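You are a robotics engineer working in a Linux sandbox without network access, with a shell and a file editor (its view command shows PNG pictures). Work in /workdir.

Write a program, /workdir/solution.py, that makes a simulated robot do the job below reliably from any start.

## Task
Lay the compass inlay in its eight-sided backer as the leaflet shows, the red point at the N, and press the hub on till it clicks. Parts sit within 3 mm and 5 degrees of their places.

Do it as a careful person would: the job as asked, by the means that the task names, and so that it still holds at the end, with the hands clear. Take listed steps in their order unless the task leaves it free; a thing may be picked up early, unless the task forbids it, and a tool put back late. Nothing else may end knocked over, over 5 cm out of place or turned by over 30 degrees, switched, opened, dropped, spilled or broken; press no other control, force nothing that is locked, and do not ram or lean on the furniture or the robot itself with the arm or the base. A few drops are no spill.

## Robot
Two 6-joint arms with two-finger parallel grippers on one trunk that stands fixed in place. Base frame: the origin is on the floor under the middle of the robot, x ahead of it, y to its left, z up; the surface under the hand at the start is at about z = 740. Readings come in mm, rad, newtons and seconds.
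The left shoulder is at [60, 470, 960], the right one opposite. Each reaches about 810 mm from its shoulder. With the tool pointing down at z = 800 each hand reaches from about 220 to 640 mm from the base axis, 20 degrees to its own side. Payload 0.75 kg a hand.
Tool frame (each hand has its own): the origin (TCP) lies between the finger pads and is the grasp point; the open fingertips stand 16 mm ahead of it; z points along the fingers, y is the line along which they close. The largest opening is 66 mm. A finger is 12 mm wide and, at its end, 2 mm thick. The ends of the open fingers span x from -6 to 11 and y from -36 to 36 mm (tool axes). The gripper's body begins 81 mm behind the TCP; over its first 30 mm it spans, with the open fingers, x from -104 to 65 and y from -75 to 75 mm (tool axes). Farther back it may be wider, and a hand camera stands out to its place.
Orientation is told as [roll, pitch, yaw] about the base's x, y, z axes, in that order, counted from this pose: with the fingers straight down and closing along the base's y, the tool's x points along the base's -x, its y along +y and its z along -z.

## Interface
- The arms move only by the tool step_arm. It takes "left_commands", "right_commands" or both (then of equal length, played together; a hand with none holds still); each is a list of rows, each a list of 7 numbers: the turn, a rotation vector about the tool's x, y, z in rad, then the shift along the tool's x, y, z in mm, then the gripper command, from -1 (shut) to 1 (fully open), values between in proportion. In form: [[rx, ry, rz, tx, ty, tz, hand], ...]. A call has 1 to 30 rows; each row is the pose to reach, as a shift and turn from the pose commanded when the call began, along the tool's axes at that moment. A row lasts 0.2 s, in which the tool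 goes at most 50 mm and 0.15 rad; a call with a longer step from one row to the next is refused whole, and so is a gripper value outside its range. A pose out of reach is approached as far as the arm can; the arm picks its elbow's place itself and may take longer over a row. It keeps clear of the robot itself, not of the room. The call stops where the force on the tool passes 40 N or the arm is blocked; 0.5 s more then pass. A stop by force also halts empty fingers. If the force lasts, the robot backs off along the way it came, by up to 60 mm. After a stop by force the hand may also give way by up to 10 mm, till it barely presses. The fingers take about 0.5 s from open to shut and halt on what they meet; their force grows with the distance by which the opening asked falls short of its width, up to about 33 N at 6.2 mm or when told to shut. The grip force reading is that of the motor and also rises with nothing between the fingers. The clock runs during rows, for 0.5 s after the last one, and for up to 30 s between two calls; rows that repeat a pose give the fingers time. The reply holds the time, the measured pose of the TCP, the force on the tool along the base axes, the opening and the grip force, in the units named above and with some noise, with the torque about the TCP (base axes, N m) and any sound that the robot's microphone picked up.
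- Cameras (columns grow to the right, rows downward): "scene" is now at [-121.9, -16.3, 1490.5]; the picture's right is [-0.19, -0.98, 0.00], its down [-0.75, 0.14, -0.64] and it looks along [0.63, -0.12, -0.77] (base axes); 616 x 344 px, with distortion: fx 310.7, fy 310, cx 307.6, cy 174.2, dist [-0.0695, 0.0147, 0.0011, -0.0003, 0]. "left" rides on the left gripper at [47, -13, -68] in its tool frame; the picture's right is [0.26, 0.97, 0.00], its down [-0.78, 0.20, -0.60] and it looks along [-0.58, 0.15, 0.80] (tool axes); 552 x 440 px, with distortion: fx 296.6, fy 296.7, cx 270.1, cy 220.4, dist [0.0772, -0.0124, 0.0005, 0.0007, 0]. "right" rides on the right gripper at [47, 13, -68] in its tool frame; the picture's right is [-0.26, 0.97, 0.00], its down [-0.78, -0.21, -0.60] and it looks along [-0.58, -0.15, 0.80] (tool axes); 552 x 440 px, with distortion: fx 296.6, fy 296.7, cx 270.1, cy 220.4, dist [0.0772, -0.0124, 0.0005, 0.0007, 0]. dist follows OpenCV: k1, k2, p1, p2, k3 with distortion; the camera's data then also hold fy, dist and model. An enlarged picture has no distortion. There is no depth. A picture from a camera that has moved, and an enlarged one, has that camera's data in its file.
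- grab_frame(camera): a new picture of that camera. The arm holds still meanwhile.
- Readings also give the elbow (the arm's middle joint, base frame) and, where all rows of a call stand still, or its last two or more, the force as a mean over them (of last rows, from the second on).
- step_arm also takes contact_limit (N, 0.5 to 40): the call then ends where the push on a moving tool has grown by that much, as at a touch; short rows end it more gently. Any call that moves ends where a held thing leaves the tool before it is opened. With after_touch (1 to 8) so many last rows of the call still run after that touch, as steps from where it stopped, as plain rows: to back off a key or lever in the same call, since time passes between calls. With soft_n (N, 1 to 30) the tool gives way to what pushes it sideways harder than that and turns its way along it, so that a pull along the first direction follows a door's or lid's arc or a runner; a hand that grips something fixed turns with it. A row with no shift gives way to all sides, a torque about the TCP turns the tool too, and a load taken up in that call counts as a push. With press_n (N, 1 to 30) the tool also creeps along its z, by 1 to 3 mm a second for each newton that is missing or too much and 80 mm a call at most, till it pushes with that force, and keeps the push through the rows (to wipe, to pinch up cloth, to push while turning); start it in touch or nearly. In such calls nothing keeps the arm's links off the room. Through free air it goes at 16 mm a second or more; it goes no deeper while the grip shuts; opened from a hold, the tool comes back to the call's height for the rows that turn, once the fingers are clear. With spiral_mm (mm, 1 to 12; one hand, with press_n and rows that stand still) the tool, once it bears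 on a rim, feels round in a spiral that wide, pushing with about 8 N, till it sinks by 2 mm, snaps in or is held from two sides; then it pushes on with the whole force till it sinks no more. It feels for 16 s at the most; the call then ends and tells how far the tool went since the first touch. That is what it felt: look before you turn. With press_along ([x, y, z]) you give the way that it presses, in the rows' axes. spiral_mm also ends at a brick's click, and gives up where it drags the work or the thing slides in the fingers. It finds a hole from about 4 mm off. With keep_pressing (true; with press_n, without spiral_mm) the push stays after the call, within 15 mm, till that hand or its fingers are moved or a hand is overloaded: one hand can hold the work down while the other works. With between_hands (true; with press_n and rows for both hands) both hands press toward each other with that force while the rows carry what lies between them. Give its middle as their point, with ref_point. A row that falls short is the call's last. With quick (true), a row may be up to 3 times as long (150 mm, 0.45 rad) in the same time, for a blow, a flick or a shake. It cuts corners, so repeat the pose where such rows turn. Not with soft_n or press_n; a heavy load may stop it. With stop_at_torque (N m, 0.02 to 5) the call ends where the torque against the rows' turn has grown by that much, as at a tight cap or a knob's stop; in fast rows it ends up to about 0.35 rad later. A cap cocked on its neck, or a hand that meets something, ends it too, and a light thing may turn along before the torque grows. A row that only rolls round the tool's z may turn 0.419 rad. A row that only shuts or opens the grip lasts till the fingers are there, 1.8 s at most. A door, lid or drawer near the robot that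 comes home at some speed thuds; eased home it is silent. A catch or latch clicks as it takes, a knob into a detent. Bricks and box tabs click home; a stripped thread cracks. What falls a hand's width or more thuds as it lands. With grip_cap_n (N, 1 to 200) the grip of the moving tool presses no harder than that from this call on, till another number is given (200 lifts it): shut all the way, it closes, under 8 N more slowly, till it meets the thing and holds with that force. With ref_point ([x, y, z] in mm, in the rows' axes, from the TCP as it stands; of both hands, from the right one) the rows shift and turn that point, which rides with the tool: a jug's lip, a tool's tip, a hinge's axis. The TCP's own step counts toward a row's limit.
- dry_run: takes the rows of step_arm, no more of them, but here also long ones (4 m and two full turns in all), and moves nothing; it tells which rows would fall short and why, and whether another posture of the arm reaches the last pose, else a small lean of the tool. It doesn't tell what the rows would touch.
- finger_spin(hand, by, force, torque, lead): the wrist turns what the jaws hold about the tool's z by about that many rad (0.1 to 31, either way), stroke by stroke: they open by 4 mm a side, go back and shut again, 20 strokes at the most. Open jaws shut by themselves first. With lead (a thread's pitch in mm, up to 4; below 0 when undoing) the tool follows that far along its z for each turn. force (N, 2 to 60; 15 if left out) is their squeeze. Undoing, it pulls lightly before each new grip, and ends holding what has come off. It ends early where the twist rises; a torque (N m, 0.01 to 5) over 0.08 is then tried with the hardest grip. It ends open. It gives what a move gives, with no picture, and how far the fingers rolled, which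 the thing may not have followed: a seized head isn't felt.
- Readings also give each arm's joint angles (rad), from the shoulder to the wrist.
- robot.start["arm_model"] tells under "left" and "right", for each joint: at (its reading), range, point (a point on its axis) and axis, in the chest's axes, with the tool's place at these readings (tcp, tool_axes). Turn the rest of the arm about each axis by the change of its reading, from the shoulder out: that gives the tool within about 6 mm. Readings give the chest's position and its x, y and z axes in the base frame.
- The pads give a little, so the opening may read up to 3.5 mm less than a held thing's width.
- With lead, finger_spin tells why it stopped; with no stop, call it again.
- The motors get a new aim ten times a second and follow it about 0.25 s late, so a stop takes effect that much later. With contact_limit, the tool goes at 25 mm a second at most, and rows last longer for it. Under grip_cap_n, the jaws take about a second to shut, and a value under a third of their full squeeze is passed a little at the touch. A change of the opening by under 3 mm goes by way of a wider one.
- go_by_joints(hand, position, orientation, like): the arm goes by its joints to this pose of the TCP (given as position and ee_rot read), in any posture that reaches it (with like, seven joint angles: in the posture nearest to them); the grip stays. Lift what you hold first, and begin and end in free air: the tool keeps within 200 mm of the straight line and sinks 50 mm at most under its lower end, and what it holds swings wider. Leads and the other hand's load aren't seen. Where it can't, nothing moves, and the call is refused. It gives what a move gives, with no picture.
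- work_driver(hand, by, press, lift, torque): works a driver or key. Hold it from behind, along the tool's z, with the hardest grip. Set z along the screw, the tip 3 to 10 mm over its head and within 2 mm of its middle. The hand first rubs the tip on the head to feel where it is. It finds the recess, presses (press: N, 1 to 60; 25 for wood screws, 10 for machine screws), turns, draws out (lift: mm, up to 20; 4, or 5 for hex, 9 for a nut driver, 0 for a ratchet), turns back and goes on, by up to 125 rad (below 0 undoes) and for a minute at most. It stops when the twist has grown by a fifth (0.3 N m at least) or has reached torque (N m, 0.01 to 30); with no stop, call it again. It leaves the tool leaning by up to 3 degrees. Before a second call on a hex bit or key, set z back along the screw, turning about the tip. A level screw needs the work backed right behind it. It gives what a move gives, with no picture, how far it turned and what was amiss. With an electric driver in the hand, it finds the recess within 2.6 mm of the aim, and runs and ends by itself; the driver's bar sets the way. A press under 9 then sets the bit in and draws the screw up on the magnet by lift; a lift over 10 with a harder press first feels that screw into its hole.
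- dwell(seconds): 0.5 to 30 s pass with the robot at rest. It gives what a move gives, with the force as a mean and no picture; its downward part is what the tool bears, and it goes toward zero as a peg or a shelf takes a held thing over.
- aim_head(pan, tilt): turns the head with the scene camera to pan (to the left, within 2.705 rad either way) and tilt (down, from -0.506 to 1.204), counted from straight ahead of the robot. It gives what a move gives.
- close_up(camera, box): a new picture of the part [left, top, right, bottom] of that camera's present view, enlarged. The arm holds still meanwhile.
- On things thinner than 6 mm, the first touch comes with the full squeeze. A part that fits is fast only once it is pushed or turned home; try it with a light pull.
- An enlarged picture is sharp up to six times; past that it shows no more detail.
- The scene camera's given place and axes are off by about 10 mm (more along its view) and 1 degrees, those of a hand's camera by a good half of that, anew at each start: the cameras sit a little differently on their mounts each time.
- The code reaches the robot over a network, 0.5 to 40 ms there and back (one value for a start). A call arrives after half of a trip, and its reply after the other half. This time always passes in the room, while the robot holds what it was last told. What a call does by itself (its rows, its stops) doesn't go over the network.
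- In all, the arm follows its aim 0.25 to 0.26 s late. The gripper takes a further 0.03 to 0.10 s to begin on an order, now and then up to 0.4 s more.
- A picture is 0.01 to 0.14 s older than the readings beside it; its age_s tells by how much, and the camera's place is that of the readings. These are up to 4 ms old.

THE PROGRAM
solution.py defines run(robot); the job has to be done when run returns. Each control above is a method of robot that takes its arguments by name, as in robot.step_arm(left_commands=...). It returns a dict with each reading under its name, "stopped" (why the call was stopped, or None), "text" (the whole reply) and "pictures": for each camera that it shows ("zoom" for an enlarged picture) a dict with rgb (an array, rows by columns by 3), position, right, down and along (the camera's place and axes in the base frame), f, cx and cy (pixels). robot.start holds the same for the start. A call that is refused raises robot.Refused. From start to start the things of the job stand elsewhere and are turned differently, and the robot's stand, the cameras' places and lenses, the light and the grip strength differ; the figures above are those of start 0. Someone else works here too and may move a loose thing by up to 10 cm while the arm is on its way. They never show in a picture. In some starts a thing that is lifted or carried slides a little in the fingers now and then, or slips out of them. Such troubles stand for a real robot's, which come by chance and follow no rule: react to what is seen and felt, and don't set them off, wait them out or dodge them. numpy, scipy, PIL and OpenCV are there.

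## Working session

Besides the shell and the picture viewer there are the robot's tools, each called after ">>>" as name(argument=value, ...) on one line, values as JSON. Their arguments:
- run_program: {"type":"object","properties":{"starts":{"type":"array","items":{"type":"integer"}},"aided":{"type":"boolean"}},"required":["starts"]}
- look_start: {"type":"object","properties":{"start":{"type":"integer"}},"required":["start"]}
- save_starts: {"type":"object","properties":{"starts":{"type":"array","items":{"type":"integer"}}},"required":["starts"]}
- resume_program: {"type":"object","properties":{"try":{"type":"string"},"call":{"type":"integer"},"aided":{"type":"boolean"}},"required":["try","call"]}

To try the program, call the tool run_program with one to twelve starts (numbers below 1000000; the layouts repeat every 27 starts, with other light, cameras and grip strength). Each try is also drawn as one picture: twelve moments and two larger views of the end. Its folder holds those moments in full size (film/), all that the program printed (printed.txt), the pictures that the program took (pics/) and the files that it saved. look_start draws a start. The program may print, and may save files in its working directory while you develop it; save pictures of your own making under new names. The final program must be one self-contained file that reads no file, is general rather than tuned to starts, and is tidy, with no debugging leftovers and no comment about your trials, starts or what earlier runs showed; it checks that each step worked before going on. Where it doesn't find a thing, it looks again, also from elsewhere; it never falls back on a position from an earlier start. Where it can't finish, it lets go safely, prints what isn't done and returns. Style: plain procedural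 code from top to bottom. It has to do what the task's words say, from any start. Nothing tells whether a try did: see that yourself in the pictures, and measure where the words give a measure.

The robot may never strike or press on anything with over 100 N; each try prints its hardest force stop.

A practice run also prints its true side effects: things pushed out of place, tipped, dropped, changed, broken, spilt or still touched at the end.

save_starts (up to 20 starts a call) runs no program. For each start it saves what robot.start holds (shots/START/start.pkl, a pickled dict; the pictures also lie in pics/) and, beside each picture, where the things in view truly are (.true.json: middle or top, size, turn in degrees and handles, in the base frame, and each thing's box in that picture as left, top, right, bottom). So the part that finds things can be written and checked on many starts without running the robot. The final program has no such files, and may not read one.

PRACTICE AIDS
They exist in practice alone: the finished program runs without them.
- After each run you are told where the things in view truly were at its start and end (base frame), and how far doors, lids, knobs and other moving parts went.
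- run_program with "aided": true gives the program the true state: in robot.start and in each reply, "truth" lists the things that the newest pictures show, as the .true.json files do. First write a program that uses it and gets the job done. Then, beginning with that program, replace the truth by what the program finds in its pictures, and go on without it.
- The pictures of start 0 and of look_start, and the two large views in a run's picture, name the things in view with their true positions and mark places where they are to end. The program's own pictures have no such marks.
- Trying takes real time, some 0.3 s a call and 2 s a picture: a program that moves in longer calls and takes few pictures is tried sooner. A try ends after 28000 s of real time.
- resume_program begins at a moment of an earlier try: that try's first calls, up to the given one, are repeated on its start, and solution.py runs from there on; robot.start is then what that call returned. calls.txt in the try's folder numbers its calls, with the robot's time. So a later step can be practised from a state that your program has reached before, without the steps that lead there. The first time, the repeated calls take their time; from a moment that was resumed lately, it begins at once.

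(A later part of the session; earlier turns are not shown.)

```bash
cd /workdir; wc -l src/*.py; cat src/a_geometry.py src/c_arm.py
```

```text
  239 src/a_geometry.py
  200 src/b_vision.py
  199 src/c_arm.py
  220 src/d_survey.py
  129 src/e_hand.py
  139 src/f_world.py
  217 src/g_handling.py
  263 src/h_job.py
 1606 total
"""Lay the compass inlay in its backer and press the hub on.

Lengths are in mm and angles in rad. A pose is a 4 x 4 matrix. The map frame is the base
frame as the head camera sees it; each arm learns where it truly is in that frame from the
pictures of its hand camera.
"""
import functools
import itertools

import cv2
import numpy as np
from numpy.linalg import inv, norm
from scipy.spatial.transform import Rotation

# ---------------------------------------------------------------- the kit
TABLE = 740.0
FLOOR, PLATE = 12.0, 17.0           # the pockets' floor and the plate's top, over the table
HEIGHT = 21.6                       # of the points and the border pieces
CHANNEL, RIM = (117.5, 150.5), 158.0
HUB_RADIUS, HUB_SIDE, HUB_TOP = 18.7, 28.0, 33.0
# Half outlines as (along, across): of pockets from the backer's middle, of pieces from their own.
POCKETS = ([(23.0, 6.9), (47.0, 16.95), (113.5, 1.9)], [(22.85, 6.05), (41.95, 13.45), (90.5, 1.9)])
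LONG = [(-45.75, 5.85), (-20.3, 16.5), (45.75, 1.5)]
SHORT = [(-34.1, 5.0), (-13.9, 13.0), (34.1, 1.6)]
BORDER = [(-15.9, 48.35), (15.9, 61.4)]
# Each piece's x points away from the backer's middle: half outline, colours left and right.
PIECES = {"north": (LONG, "white", "red"), "long": (LONG, "white", "dark"), "short": (SHORT, "white", "dark"),
          "brown": (BORDER, "dark", "dark"), "orange": (BORDER, "orange", "orange")}
# The leaflet's order: kind, eighths of a turn from the N, distance from the middle.
PLACES = ([("north", 0, 67.25)] + [("long", k, 67.25) for k in (2, 4, 6)] + [("short", k, 56.0) for k in (1, 3, 5, 7)]
          + [("brown", k, 134.0) for k in (0, 2, 4, 6)] + [("orange", k, 134.0) for k in (1, 3, 5, 7)] + [("hub", 0, 0.0)])
BORDERS = ("brown", "orange")
GREEN = np.float32([115, 135, 115])  # the table
# Each colour as it looks on a face that is turned up, and on one that is turned to the side.
COLOURS = {"floor": ((220, 180, 125), (110, 85, 50)), "red floor": ((195, 70, 60), (195, 70, 60)),
           "plate": ((190, 145, 80), (75, 50, 20)), "pin": ((130, 85, 15), (130, 85, 15)),
           "white": ((238, 218, 185), (140, 125, 98)), "dark": ((80, 60, 52), (35, 24, 18)),
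           "red": ((200, 62, 42), (105, 28, 18)), "orange": ((185, 100, 45), (100, 50, 20)),
           "brass": ((205, 150, 45), (80, 65, 20)), "finger": ((28, 28, 24), (28, 28, 24))}

# ---------------------------------------------------------------- the robot
SIDES = {"left": 1, "right": -1}
SHOULDER = np.array([60.0, 470.0, 960.0])
UPPER_ARM, FOREARM, HAND = np.array([59.55, 0.0, 300.0]), 300.0, 199.7
JOINT_RANGE = np.array([(-3.0, 3.0), (-1.75, 1.18), (0.5, 3.0), (-2.9, 2.9), (0.3, 2.14), (-2.95, 2.95)])
FINGERTIP = np.array([4.6, 0.0, 16.4])   # midway between the fingers' ends, in the tool frame
DOWN = np.diag([-1.0, 1.0, -1.0, 1.0])   # the tool pointing straight down
# How far each link may sit off its drawing; the first one also takes up the map's offset.
LINK_ERRORS = np.array([(0.015, 0.015, 0.025, 15, 15, 5)] + [(0.015, 0.015, 0.015, 3, 3, 3)] * 3
                       + [(0.035, 0.035, 0.035, 7, 7, 4)] + [(0.015, 0.015, 0.015, 3, 3, 3)] + [(0.02, 0.02, 0.04, 2, 2, 2)])
PARKED = np.array([270.0, 600.0, 1050.0])
STAND = 228.0                            # the robot's stand reaches this far ahead
CLEAR = 52.0                             # a hand and its load travel this high over the table
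FITS = 0.65                              # a thing is found where a picture shows this share of its edges
RANDOM = np.random.default_rng(0)


# ---------------------------------------------------------------- poses
def pose(turn=(0, 0, 0), shift=(0, 0, 0)):
    """The pose with this rotation vector and this origin."""
    result = np.eye(4)
    result[:3, :3], result[:3, 3] = cv2.Rodrigues(np.array(turn, float))[0], shift
    return result


def shifted(x, y, z):
    return np.array([[1, 0, 0, x], [0, 1, 0, y], [0, 0, 1, z], [0, 0, 0, 1]], float)


def level(x, y, z, yaw):
    return pose((0, 0, yaw), (x, y, z))


def twist(matrix):
    """A pose as six numbers: rotation vector and origin."""
    return np.r_[Rotation.from_matrix(matrix[:3, :3]).as_rotvec(), matrix[:3, 3]]


def untwist(numbers):
    return pose(numbers[:3], numbers[3:])


def carry(matrix, points):
    return np.asarray(points, float) @ matrix[:3, :3].T + matrix[:3, 3]


def yaw_of(matrix):
    return np.arctan2(matrix[1, 0] - matrix[0, 1], matrix[0, 0] + matrix[1, 1])


def tilt_of(matrix):
    return np.arccos(np.clip(matrix[2, 2], -1, 1))


def wrap(angle):
    return (angle + np.pi) % (2 * np.pi) - np.pi


def unit(vector):
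    return vector / (norm(vector, axis=-1, keepdims=True) + 1e-9)


# ---------------------------------------------------------------- shapes
def raised(outline, z):
    return np.c_[outline, np.full(len(outline), z)]


def mirrored(half):
    """The whole outline, anticlockwise."""
    return np.array([(x, -y) for x, y in half] + half[::-1])


def polygon(apothem, corners=8):
    angles = (np.arange(corners) + 0.5) * 2 * np.pi / corners
    return np.c_[np.cos(angles), np.sin(angles)] * apothem / np.cos(np.pi / corners)


def band(low, high, colour):
    """The faces between two rings of corners."""
    return [([np.array([low[i - 1], low[i], high[i], high[i - 1]])], colour) for i in range(len(low))]


def walls(outline, bottom, top, colour):
    return band(raised(outline, bottom), raised(outline, top), colour)


def backer_faces():
    """In the order in which they cover each other."""
    star = np.vstack([carry(level(0, 0, 0, k * np.pi / 4), raised(mirrored(POCKETS[k % 2]), 0))[:, :2] for k in range(8)])
    plate, inner, outer, pin = polygon(CHANNEL[0]), polygon(CHANNEL[1])[::-1], polygon(RIM), polygon(5, 16)
    return (walls(outer, 0, FLOOR, "floor")
            + [([raised(outer, FLOOR)], "floor"), ([raised(star[:6], FLOOR)], "red floor")]
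            + walls(star[::-1], FLOOR, PLATE, "plate") + walls(plate, FLOOR, PLATE, "plate")
            + walls(inner, FLOOR, PLATE, "dark") + walls(outer, FLOOR, PLATE, "dark")
            + [([raised(plate, PLATE), raised(star[::-1], PLATE)], "plate"),
               ([raised(outer, PLATE), raised(inner, PLATE)], "dark")]
            + walls(pin, FLOOR, 20, "pin") + [([raised(pin, 20)], "pin")])


def piece_faces(kind, bottom):
    if kind == "hub":
        ring = polygon(HUB_RADIUS, 20)
        return (walls(ring, bottom, HUB_SIDE, "brass") + [([raised(ring[::-1], bottom)], "brass")]
                + band(raised(ring, HUB_SIDE), raised(ring / 20, HUB_TOP), "brass") + [([raised(ring / 20, HUB_TOP)], "brass")])
    half, left, right = PIECES[kind]
    outlines = [(mirrored(half), left)]
    if left != right:
        side = np.array([(half[0][0], 0), (half[-1][0], 0)] + half[::-1])
        outlines = [(side, left), (side[::-1] * (1, -1), right)]
    faces = []
    for outline, colour in outlines:
        faces += [face for face in walls(outline, bottom, HEIGHT, colour) if face[0][0][:, 1].any()]
        faces += [([raised(outline, HEIGHT)], colour), ([raised(outline[::-1], bottom)], colour)]
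    return faces


def finger_rings(width, *lengths):
    """For each finger, its four corners at each of these distances behind its end."""
    end = np.array([(-0.5, -0.1, 16.4), (9.8, -0.1, 16.4), (9.5, 1.6, 16.4), (-0.5, 1.6, 16.4)])
    slope = np.array([(-11.4, 3.1, -31.4), (9.4, 3.1, -31.4), (5.9, 14.4, -31.4), (-11.4, 14.4, -31.4)]) / 31.4
    rings = np.array([end + slope * length for length in lengths]) + (0, width / 2, 0)
    return rings, rings[:, ::-1] * (1, -1, 1)


@functools.lru_cache(maxsize=64)
def shape(kind, detail=0):
    """Faces and edges of a thing. detail: how deep a piece is sunk, or how far the fingers are open."""
    if kind == "fingers":
        faces = [face for rings in finger_rings(detail, 60, 0) for face in band(*rings, "finger")]
    else:
        faces = backer_faces() if kind == "backer" else piece_faces(kind, detail)
    loops = [(index, loop) for index, (face, _) in enumerate(faces) for loop in face]
    return {"faces": faces, "colours": np.array([COLOURS[colour] for _, colour in faces], np.float32),
            "normals": unit(np.array([np.cross(face[0], np.roll(face[0], -1, 0)).sum(0) for face, _ in faces])),
            "anchors": np.array([face[0][0] for face, _ in faces]),
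            "starts": np.vstack([loop for _, loop in loops]), "ends": np.vstack([np.roll(loop, -1, 0) for _, loop in loops]),
            "owners": np.concatenate([[index] * len(loop) for index, loop in loops])}


@functools.lru_cache(maxsize=None)
def edge_points(kind):
    """Points close together along all edges of a piece."""
    form = shape(kind)
    return np.vstack([np.linspace(start, end, 2 + int(norm(end - start) / 3)) for start, end in zip(form["starts"], form["ends"])])


@functools.lru_cache(maxsize=None)
def stances(kind):
    """The poses in which a piece can lie on a floor, upright first: along x, and otherwise so that it tips towards +y."""
    if kind in BORDERS:
        axes = [((1, 0, 0), (0, 0, 1)), ((0, 0, -1), (1, 0, 0)), ((0, 0, -1), (-1, 0, 0))]
    else:
        flank = (0, 1) if kind == "hub" else (0.23, 0.97)
        axes = [((0, 1, 0), (0, 0, 1)), ((0, 0, -1), (-flank[0], flank[1], 0)), ((0, 0, -1), (-flank[0], -flank[1], 0)), ((0, -1, 0), (0, 0, -1))]
    middle, result = ({"north": -8, "long": -8, "short": -3}.get(kind, 0), 0, HEIGHT / 2), []
    for across, up in unit(np.array(axes, float)):
        turn = pose(Rotation.from_matrix([np.cross(across, up), across, up]).as_rotvec())
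        result.append(shifted(*-carry(turn, middle)[:2], -carry(turn, edge_points(kind))[:, 2].min()) @ turn)
    return result


def stance_of(piece):
    """The number of the stance that is nearest to how the piece lies."""
    return int(np.argmax([stance[2, :3] @ piece["pose"][2, :3] for stance in stances(piece["kind"])]))


def base_of(piece):
    """The frame, level if the piece lies flat, in which it has its stance."""
    return piece["pose"] @ inv(stances(piece["kind"])[stance_of(piece)])


def flattened(piece):
    """The piece's pose, laid flat on the table."""
    base = base_of(piece)
    return level(*base[:2, 3], TABLE, yaw_of(base)) @ inv(base) @ piece["pose"]


def lies_flat(thing):
    return thing["kind"] == "backer" or abs(flattened(thing) - thing["pose"]).max() < 0.01


def new_thing(kind, where, detail=0):
    """place: its index in PLACES once it is seated. doubt: by how much its pose may be off."""
    return {"kind": kind, "pose": where, "detail": detail, "place": None, "doubt": 1.0}


def shape_of(thing):
    return shape(thing["kind"], thing["detail"])


def corners_of(thing):
    return carry(thing["pose"], shape_of(thing)["starts"])


def move_things(things, motion):
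    for thing in things:
        thing["pose"] = motion @ thing["pose"]


# ---------------------------------------------------------------- the arms
def link_frames(side, joints, errors=np.zeros((7, 6))):
    """The frame of each link, last the tool's. errors: how each link truly sits on the one before."""
    roll, pitch = np.array([0, 0, -SIDES[side]]), np.array([0, 1, 0])
    links = ((0, 0, 0), UPPER_ARM, (0, 0, 0), (0, 0, FOREARM), (0, 0, 0), (0, 0, HAND))
    frames = [shifted(*SHOULDER * (1, SIDES[side], 1)) @ untwist(errors[0])]
    for axis, angle, link, error in zip((roll, pitch, pitch, roll, pitch, roll), joints, links, errors[1:]):
        frames.append(frames[-1] @ pose(axis * angle) @ shifted(*link) @ untwist(error))
    return frames


def tool_at(side, joints):
    """The tool's pose as the robot reads it at these joint angles."""
    return link_frames(side, joints)[-1]


def joints_for(side, tool):
    """The joint angles for such a pose, with the elbow up; the arm is straight where the pose is too far."""
    sign, upper = SIDES[side], norm(UPPER_ARM)
    wrist = tool[:3, 3] - HAND * tool[:3, 2] - SHOULDER * (1, sign, 1)
    bearing, out, distance = np.arctan2(wrist[1], wrist[0]), np.hypot(*wrist[:2]), norm(wrist)
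    rise = np.arctan2(out, wrist[2]) - np.arccos(min(1, (upper ** 2 + distance ** 2 - FOREARM ** 2) / (2 * upper * distance)))
    fall = np.arctan2(out - upper * np.sin(rise), wrist[2] - upper * np.cos(rise))
    lift = rise - np.arctan2(UPPER_ARM[0], UPPER_ARM[2])
    rest = (pose((0, 0, bearing)) @ pose((0, fall, 0)))[:3, :3].T @ tool[:3, :3]
    return np.array([-sign * bearing, lift, fall - lift, -sign * np.arctan2(rest[1, 2], rest[0, 2]),
                     np.arccos(np.clip(rest[2, 2], -1, 1)), -sign * np.arctan2(rest[2, 1], -rest[2, 0])])


def margin_of(joints):
    """How far the joints are inside their ranges."""
    return min((joints - JOINT_RANGE[:, 0]).min(), (JOINT_RANGE[:, 1] - joints).min())


def read_tool(reply, side):
    return pose(Rotation.from_euler("xyz", reply[side + "_ee_rot"]).as_rotvec(), reply[side + "_position"]) @ DOWN


def take_readings(arm, reply):
    arm["joints"] = joints_for(arm["side"], read_tool(reply, arm["side"]))
    arm["width"], arm["heard"] = reply[arm["side"] + "_width"], arm["heard"] + reply["text"].lower()


def tool_of(arm, joints=None):
    """Where the tool truly is in the map, now or at these joint angles."""
    return arm["offset"] @ link_frames(arm["side"], arm["joints"] if joints is None else joints, arm["errors"])[-1]


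def joints_to(arm, target):
    """The joint angles at which the tool truly has this pose."""
    joints = joints_for(arm["side"], target)
    for _ in range(4):
        joints = joints_for(arm["side"], tool_at(arm["side"], joints) @ inv(tool_of(arm, joints)) @ target)
    return joints


def reaches(arm, *targets, margin=0.0):
    return all(margin_of(joints_to(arm, target)) > margin for target in targets)


def error_slopes(arm, joints):
    """The modelled tool's pose, and how each of the links' errors turns and shifts it."""
    frames, blocks = link_frames(arm["side"], joints, arm["errors"]), []
    for frame in frames:
        axes = frame[:3, :3]
        blocks.append(np.block([[axes, np.zeros((3, 3))], [np.cross(axes.T, frames[-1][:3, 3] - frame[:3, 3]).T, axes]]))
    return frames[-1], np.hstack(blocks)


def learn_errors(arm):
    """Fit the links' errors to all that the hand camera has told of the tool's pose."""
    prior = 1 / LINK_ERRORS.ravel() ** 2
    for _ in range(2):
        weights, pull = np.diag(prior), -prior * arm["errors"].ravel()
        for joints, expected, information, evidence in arm["sightings"]:
            tool, slopes = error_slopes(arm, joints)
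            apart = np.r_[twist(tool @ inv(expected))[:3], (tool - expected)[:3, 3]]
            weights, pull = weights + slopes.T @ information @ slopes, pull + slopes.T @ (evidence - information @ apart)
        arm["covariance"] = inv(weights)
        arm["errors"] = arm["errors"] + (arm["covariance"] @ pull).reshape(7, 6)


def sag_and_friction(joints):
    """By how much each joint sinks from its command, and by how much it trails it."""
    upper, fore, hand = np.sin(np.cumsum(joints[[1, 2, 4]]) + (np.arctan2(UPPER_ARM[0], UPPER_ARM[2]), 0, 0))
    lever = (norm(UPPER_ARM) * upper + FOREARM * fore) / 500
    return np.array([0, 25.4 * lever - 5.2, 9 * fore, 0, 10 * hand - 0.7, 0]) / 1000, np.array([2, 6.2 + 8.5 * lever, 7, 3, 3.3, 3.5]) / 1000


def send(arm, aims, **options):
    """Command these joint angles, one row each."""
    for first in range(0, len(aims), 30):
        part, back = aims[first:first + 30], inv(tool_at(arm["side"], arm["aim"]))
        rows = [[*twist(back @ tool_at(arm["side"], aim)), min(arm["opening"] / 33 - 1, 1)] for aim in part]
        reply = arm["robot"].step_arm(**{arm["side"] + "_commands": np.array(rows).tolist()}, **options)
        take_readings(arm, reply)
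        arm["aim"] = part[-1]
        if reply["stopped"]:
            arm["aim"] = arm["joints"]
            raise RuntimeError(reply["stopped"])


def follow(arm, path):
    """Take the arm through these joint angles, leading each joint by its sag and its friction."""
    aims, behind, slack = [arm["aim"]], arm["joints"], 0.002
    for joints in path:
        behind = np.clip(behind, joints - slack, joints + slack)
        sag, friction = sag_and_friction(joints)
        aim = joints - sag + friction * (joints - behind) / slack
        step = twist(inv(tool_at(arm["side"], aims[-1])) @ tool_at(arm["side"], aim))
        aims += list(np.linspace(aims[-1], aim, 2 + int(max(norm(step[:3]) / 0.135, norm(step[3:]) / 45)))[1:])
    send(arm, aims[1:])


def glide(arm, *targets, pace=8.0):
    """Move the tool in straight lines through these poses, by about so much a row."""
    path, start = [], tool_of(arm)
    for target in targets:
        step = twist(inv(start) @ target)
        rows = 1 + int(max(norm(step[:3]) * 250, norm(step[3:])) / pace)
        path += [joints_to(arm, start @ untwist(step * (row + 1) / rows)) for row in range(rows)]
        start = target
    if min(map(margin_of, path)) < -0.09:
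        raise RuntimeError(f"a move is out of the {arm['side']} arm's reach")
    follow(arm, path)


def lowest_point(arm, tool):
    """The height of the lowest part of the hand and of what it holds."""
    points = hand_points(arm["width"])
    if arm["held"]:
        points = np.vstack([points, carry(arm["grip"], shape_of(arm["held"])["starts"])])
    return carry(tool, points)[:, 2].min()


def lifted(arm, tool, height):
    """This pose, raised till the hand and what it holds are at least so high over the table."""
    return shifted(0, 0, max(0, TABLE + height - lowest_point(arm, tool))) @ tool


def swing(arm, start, goal):
    """The tool's poses on a way by the joints, with its height changing evenly."""
    ends = tool_of(arm, start), tool_of(arm, goal)
    rows = 3 + int(max(norm((goal - start) * (17, 14, 12, 8, 8, 8)), norm((ends[1] - ends[0])[:3, 3]) / 30) * 1.25)
    shares, heights = np.linspace(0, 1, rows + 1)[1:], [lowest_point(arm, end) for end in ends]
    shares = 0.6 * shares + 0.4 * shares ** 2 * (3 - 2 * shares)
    tools = [tool_of(arm, start + (goal - start) * share) for share in shares]
    return [shifted(0, 0, np.interp(share, (0, 1), heights) - lowest_point(arm, tool)) @ tool for share, tool in zip(shares, tools)]


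def clear_route(arm, over):
    """A way to this pose that keeps off tall things: the direct one, else the best by a point further in or higher up."""
    start, goal, routes = arm["joints"], joints_to(arm, over), []
    enough = min(20, *(hand_room(arm["world"], end) - 2 for end in (tool_of(arm), over)))
    detours = [[]]
    for (x, y, z), spin in itertools.product(((380, 340, 0), (300, 420, 0), (480, 280, 0), (420, 360, 200)), (start[5], goal[5])):
        point = lifted(arm, level(x, y * SIDES[arm["side"]], TABLE, 0) @ DOWN, CLEAR + 10 + z)
        detours.append([np.r_[joints_to(arm, point)[:5], spin]])
    for detour in detours:
        stops = [start, *detour, goal]
        route = [tool for leg in zip(stops, stops[1:]) for tool in swing(arm, *leg)]
        routes.append((sum(max(0, enough - hand_room(arm["world"], tool)) for tool in route), route))
        if routes[-1][0] == 0:
            break
    note("route", len(routes), enough, [r[0] for r in routes]) if len(routes) > 1 or enough < 10 else None
    return min(routes, key=lambda pair: pair[0])[1]


def travel(arm, target):
    """Rise clear of everything on the table, swing over and sink to the target."""
    if lowest_point(arm, tool_of(arm)) < TABLE + CLEAR - 6:
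        glide(arm, lifted(arm, tool_of(arm), CLEAR), pace=10)
    arm["offset"] = np.eye(4)
    over = lifted(arm, target, CLEAR)
    sinking = np.linspace(over, target, 2 + int((over - target)[2, 3] / 10))[1:]
    follow(arm, [joints_to(arm, tool) for tool in [*clear_route(arm, over), *sinking]])


def set_fingers(arm, opening):
    arm["opening"] = opening
    send(arm, [arm["aim"]] * 3)


def go_to(arm, tool):
    """Command a pose as the robot reads it, whatever was commanded before."""
    arm["aim"], angles = joints_for(arm["side"], tool), Rotation.from_matrix((tool @ DOWN)[:3, :3]).as_euler("xyz")
    take_readings(arm, arm["robot"].go_by_joints(hand=arm["side"], position=tool[:3, 3].tolist(), orientation=angles.tolist(),
                                                 like=np.insert(arm["aim"], 2, 0).tolist()))


def park(arm):
    """Take the hand out of the head camera's view."""
    if lowest_point(arm, tool_of(arm)) < TABLE + 200:
        glide(arm, lifted(arm, tool_of(arm), CLEAR), pace=10)
        travel(arm, level(330, 330 * SIDES[arm["side"]], TABLE + 260, 0) @ DOWN)
    go_to(arm, shifted(*PARKED * (1, SIDES[arm["side"]], 1)) @ DOWN)
    arm["parked"] = True
```

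```bash
cd /workdir; cat src/h_job.py
```

```text
# ---------------------------------------------------------------- moving the backer
def choose_station(world):
    """Where the left hand reaches all of the backer from straight above: on the bare table, and best straight off a side."""
    backer, room = world["things"][0]["pose"], room_map(~world["bare"])
    rim, choices = raised(polygon(RIM), 0), []
    for x, y in itertools.product(np.arange(STAND + RIM, 500, 4), np.arange(100, 300, 4)):
        way = np.array([x, y]) - backer[:2, 3]
        if 400 < np.hypot(x - SHOULDER[0], y - SHOULDER[1]) < 436 and room[cells(carry(level(x, y, 0, yaw_of(backer)), rim))].min() > 10:
            aslant = abs(wrap(8 * (np.arctan2(way[1], way[0]) - yaw_of(backer))) / 8)
            choices.append((norm(way) * (1 + 1.2 * aslant), x, y))
    if not choices:
        raise RuntimeError("there is no room for the backer within reach")
    return np.array(min(choices)[1:])


def lower_to_rim(world, grasp, opening):
    """Bring the left hand down to this pose in the backer's frame, and give that pose."""
    arm, backer = world["arms"]["left"], world["things"][0]
    take_turn(world, arm)
    arm["opening"] = opening
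    travel(arm, lifted(arm, backer["pose"] @ grasp, CLEAR + 10))
    if not sees(look(world, arm), backer):
        raise RuntimeError("the backer isn't where it was")
    target = backer["pose"] @ grasp
    glide(arm, shifted(0, 0, 25) @ target, target, pace=6)
    if norm(miss_of(arm, target)) > 4:
        raise RuntimeError("the fingers don't get down at the backer's rim")
    world["stale"] = True
    return target


def side_towards(backer, way, eighths):
    """Of these sides, the one that faces this way best, as a turn of the backer's frame."""
    return max((level(0, 0, 0, k * np.pi / 4) for k in eighths), key=lambda turn: (backer["pose"] @ turn)[:3, 0] @ way)


def draw_backer(world, goal):
    """Take the backer by its rim, at the empty side that faces the goal best, and draw it over the table."""
    arm, backer = world["arms"]["left"], world["things"][0]
    way = np.r_[goal - backer["pose"][:2, 3], 0]
    side = side_towards(backer, way, [PLACES[place][1] for place in empty_places(world) if PLACES[place][0] in BORDERS])
    grasps = [side @ level((CHANNEL[1] + RIM) / 2, 0, FLOOR + 0.5, turn) @ DOWN @ shifted(*-FINGERTIP) for turn in (np.pi / 2, -np.pi / 2)]
    target = lower_to_rim(world, min(grasps, key=lambda tool: abs(joints_to(arm, backer["pose"] @ tool)[5])), 26)
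    set_fingers(arm, 0)
    glide(arm, *[shifted(*(way * share + 16 * unit(way) - (0, 0, 6))) @ target for share in (0.1, 1)], pace=7)
    moved = -miss_of(arm, target) * (1, 1, 0)
    note("drawn", arm["width"], miss_of(arm, target), way)
    move_things(assembly_of(world), shifted(*moved))
    glide(arm, shifted(*moved + (0, 0, 1)) @ target, pace=4)
    note("force")
    set_fingers(arm, 24)
    glide(arm, lifted(arm, tool_of(arm), CLEAR))


def push_backer(world, goal):
    """Push the backer towards a goal with two fingertips, at the side that faces away from it."""
    arm, backer = world["arms"]["left"], world["things"][0]
    way = np.r_[goal - backer["pose"][:2, 3], 0]
    side = side_towards(backer, way, range(8))
    ahead, across = (backer["pose"] @ side)[:3, :2].T
    way = (way @ ahead) * (ahead + np.clip((way @ across) / (way @ ahead), -0.15, 0.15) * across)
    world["pushes"] += 1
    target = lower_to_rim(world, side @ pose((0, -0.07, 0), (-RIM - 14, 0, 8)) @ DOWN @ shifted(*-FINGERTIP), 66)
    # The soft arm dips as it pushes, which would wedge the backer against the table: aim higher.
    glide(arm, *[shifted(*(way * share + 18 * unit(way) + (0, 0, 6.5))) @ target for share in (0, 1)], pace=6)
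    moved = -miss_of(arm, target) * (1, 1, 0) - 5 * ahead
    note("force")
    note("pushed", miss_of(arm, target), way)
    move_things(assembly_of(world), shifted(*moved))
    glide(arm, shifted(*(moved - 6 * ahead)) @ target, pace=5)
    glide(arm, lifted(arm, tool_of(arm), CLEAR))


def bring_backer(world):
    """Take the next step to get the backer within reach: clear its way, survey the way, draw it along."""
    backer, goal = world["things"][0]["pose"], choose_station(world)
    rims = np.vstack([carry(level(*at, 0, yaw_of(backer)), raised(polygon(RIM), 0)) for at in (backer[:2, 3], goal)])
    room = room_map(cover(empty_map(), rims, 1) > 0)
    world["way"] = room < 14
    blocking = [piece for piece in loose_in(world) if room[cells(carry(piece["pose"], edge_points(piece["kind"])))].min() < 12
                and unit(piece["pose"][:2, 3] - backer[:2, 3]) @ unit(goal - backer[:2, 3]) > -0.35]
    if blocking:
        move_aside(world, max(blocking, key=lambda piece: norm(piece["pose"][:2, 3] - goal)))
    elif not all(arm["parked"] for arm in world["arms"].values()):
        survey(world)
    else:
        draw_backer(world, goal)
        world["way"][:] = False


# ---------------------------------------------------------------- laying the pieces
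def empty_places(world):
    return [place for place in range(len(PLACES)) if place not in [thing["place"] for thing in world["things"]]]


def seat_piece(world, place):
    """Set the held piece into its place."""
    arm, kind = world["arms"]["left"], PLACES[place][0]
    entry = entry_poses(kind)
    travel(arm, seat_of(world, place) @ shifted(0, 0, 4) @ entry[0] @ inv(arm["grip"]))
    for aside in (0, 0, 1.8, -1.8, 3.5, -3.5):
        view = look(world, arm)
        if not view["holds"] or not sees(view, world["things"][0]):
            raise RuntimeError(f"the {kind} piece doesn't show over its place")
        path = [seat_of(world, place) @ step @ inv(arm["grip"]) @ shifted(aside, 0, 0) for step in entry]
        glide(arm, *path[:2], pace=5)
        note("over", arm, world, place)
        glide(arm, *path[2:], pace=2)
        note("in", arm, world, place)
        if (inv(seat_of(world, place)) @ tool_of(arm) @ arm["grip"])[2, 3] < (5.5 if kind == "hub" else 1.3):
            return
        glide(arm, path[0])
    raise RuntimeError(f"the {kind} piece doesn't go in")


def note(*args):
    pass


def press_hub(world, place):
    """Press the held hub down, harder step by step, till it clicks."""
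    arm = world["arms"]["left"]
    home = seat_of(world, place) @ inv(arm["grip"])
    for depth in (4, 7, 10, 14):
        if not clicked(world):
            glide(arm, shifted(0, 0, -depth) @ home, pace=2)
            note("in", arm, world, place)
    if not clicked(world):
        raise RuntimeError("the hub doesn't click")


def check_seat(world, piece, place):
    """Look from the side whether a piece is down in its place; note it as seated if so, else where it lies."""
    arm, border = world["arms"]["left"], piece["kind"] in BORDERS
    piece.update(pose=seat_of(world, place), place=place, detail=PLATE - FLOOR)
    world["things"][0]["doubt"], arm["opening"] = 2.0, 66.0
    sides = [piece["pose"] @ level(0, 0, 62, turn + (not border) * np.pi / 2) @ shifted(-26, 0, 0) @ DOWN @ shifted(*-FINGERTIP) for turn in (0, np.pi)]
    travel(arm, max(sides, key=lambda tool: min(margin_of(joints_to(arm, tool)), 0.1) - 0.01 * abs(joints_to(arm, tool) - arm["joints"]).max()))
    view = look(world, arm)
    seat = piece["pose"] = seat_of(world, place)
    group = new_group([piece], seat, (0.05, 0.05, 0, 0 if border else 1, border, 3))
    refine(view, world["things"], [group], (9, 6, 4, 3, 2))
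    rise, share = (corners_of(piece) - carry(seat, shape_of(piece)["starts"]))[:, 2], agreement(view, world["things"], [piece])
    note("check", rise.max(), rise.min(), group["moved"][3:5], share)
    if clicked(world) if piece["kind"] == "hub" else share[0] > FITS and rise.max() < 2.4:
        piece["pose"] = seat
        return True
    piece.update(place=None, detail=0)
    return False


def lay(world, place):
    """Seat the held piece, let go and make sure of it."""
    arm = world["arms"]["left"]
    piece = arm["held"]
    seat_piece(world, place)
    if piece["kind"] == "hub":
        press_hub(world, place)
    let_go(arm, 6.5)
    glide(arm, lifted(arm, tool_of(arm), CLEAR + 10))
    if not check_seat(world, piece, place):
        raise RuntimeError(f"the {piece['kind']} piece doesn't sit in its place")
    world["stale"] |= place >= len(PLACES) - 2


def fill_place(world, place):
    """Lay a piece in this place, or else bring one to where the left hand can take it there."""
    kind, grasps = PLACES[place][0], grasps_for(world, place)
    pieces = sorted((piece for piece in loose_in(world) if piece["kind"] == kind), key=lambda piece: norm(piece["pose"][:3, 3] - SHOULDER))
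    if not pieces:
        world["lost"] = 0
        raise RuntimeError(f"no {kind} piece is found")
    for piece in pieces:
        way = seat_grasp(world, heights_round(world, piece), piece["pose"], grasps)
        if way:
            pick_up(world, world["arms"]["left"], piece, *way)
            return lay(world, place)
    return move_aside(world, pieces[world["troubles"] // 2 % len(pieces)], grasps)


# ---------------------------------------------------------------- the job
def calibrate(world, arm):
    """Find how the camera sits on the hand, and look at the kit from a few sides to learn the arm's errors."""
    robot, side, sign = world["robot"], arm["side"], SIDES[arm["side"]]
    arm["mount"] = true_mount(robot.start["pictures"][side], read_tool(robot.start, side), 66)
    take_turn(world, arm)
    for x, y, height, yaw, lean in ((440, 130, 170, -0.8, 0), (470, 130, 120, 0.6, 0), (520, 150, 100, -2.0, 0.2),
                                    (610, 260, 90, -0.4, 0.45), (450, 260, 90, 2.0, 0)):
        outward = unit(np.array([x, y]) - SHOULDER[:2]) * (1, sign)
        travel(arm, pose(lean * np.array([outward[1], -outward[0], 0]), (x, y * sign, TABLE + height)) @ level(0, 0, 0, yaw * sign) @ DOWN)
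        look(world, arm)
    if len(arm["sightings"]) < 3:
        raise RuntimeError(f"the {side} hand's camera doesn't find the kit")


def next_step(world):
    """Do the next thing that there is to do; false once all is done."""
    backer, places = world["things"][0], empty_places(world)
    unready = [arm for arm in world["arms"].values() if len(arm["sightings"]) < 3]
    strays = [piece for piece in loose_in(world) if stance_of(piece) or not lies_flat(piece)]
    if world["stale"]:
        survey(world)
    elif unready:
        calibrate(world, unready[-1])
    elif len(missing_from(world["things"])) > world["lost"]:
        seek(world)
    elif strays:
        piece = max(strays, key=lambda piece: corners_of(piece)[:, 2].mean())
        move_aside(world, piece, grasps_for(world, places[0]) if piece["kind"] == PLACES[places[0]][0] else ())
    elif not all(grasps_for(world, place) for place in places):
        bring_backer(world)
    elif places:
        fill_place(world, places[0])
    elif norm(backer["pose"][:2, 3] - world["home"]) > 30 and world["pushes"] < 3:
        push_backer(world, world["home"] - 5 * unit(world["home"] - backer["pose"][:2, 3]))
    else:
        return False
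    return True


def make_safe(world):
    """After a trouble: rise, put down what a hand still holds, and leave the table to be surveyed anew."""
    world["stale"] = True
    for arm in world["arms"].values():
        if arm["parked"]:
            continue
        send(arm, [arm["aim"]] * 2)
        if arm["held"] and arm["width"] < 4:
            world["things"], arm["held"] = [thing for thing in world["things"] if thing is not arm["held"]], None
        if not arm["held"] and arm["opening"] == 0:
            set_fingers(arm, min(66, arm["width"] + 8))
        glide(arm, lifted(arm, tool_of(arm), CLEAR + 10))
        if arm["held"]:
            go_to(arm, tool_at(arm["side"], arm["joints"]))
            look(world, arm)
            put_down(world, arm)
        park(arm)


def run(robot):
    world = {"robot": robot, "things": [new_thing("backer", shifted(0, 0, TABLE))], "way": empty_map() > 0,
             "head": None, "room": None, "stale": True, "troubles": 0, "lost": 0, "pushes": 0}
    world["arms"] = {side: new_arm(world, side) for side in SIDES}
    fewest, steps, safe = len(PLACES), 0, True
    while world["troubles"] < 14:
        try:
            if not safe:
                make_safe(world)
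                safe = True
            if world["troubles"] >= 10 or steps > 70:
                break
            if not next_step(world):
                print("The inlay is laid and the hub has clicked on; the backer stands",
                      round(norm(world["things"][0]["pose"][:2, 3] - world["home"])), "mm from where it stood.")
                return
        except (RuntimeError, robot.Refused) as trouble:
            print("Trouble:", str(trouble).split(";")[0])
            note("TROUBLE " + str(trouble))
            world["troubles"], safe = world["troubles"] + 1, False
        steps += 1
        if len(empty_places(world)) < fewest:
            fewest, steps, world["troubles"] = len(empty_places(world)), 0, 0
    print("Not done:", ", ".join(PLACES[place][0] for place in empty_places(world)) or "putting the backer back")
```

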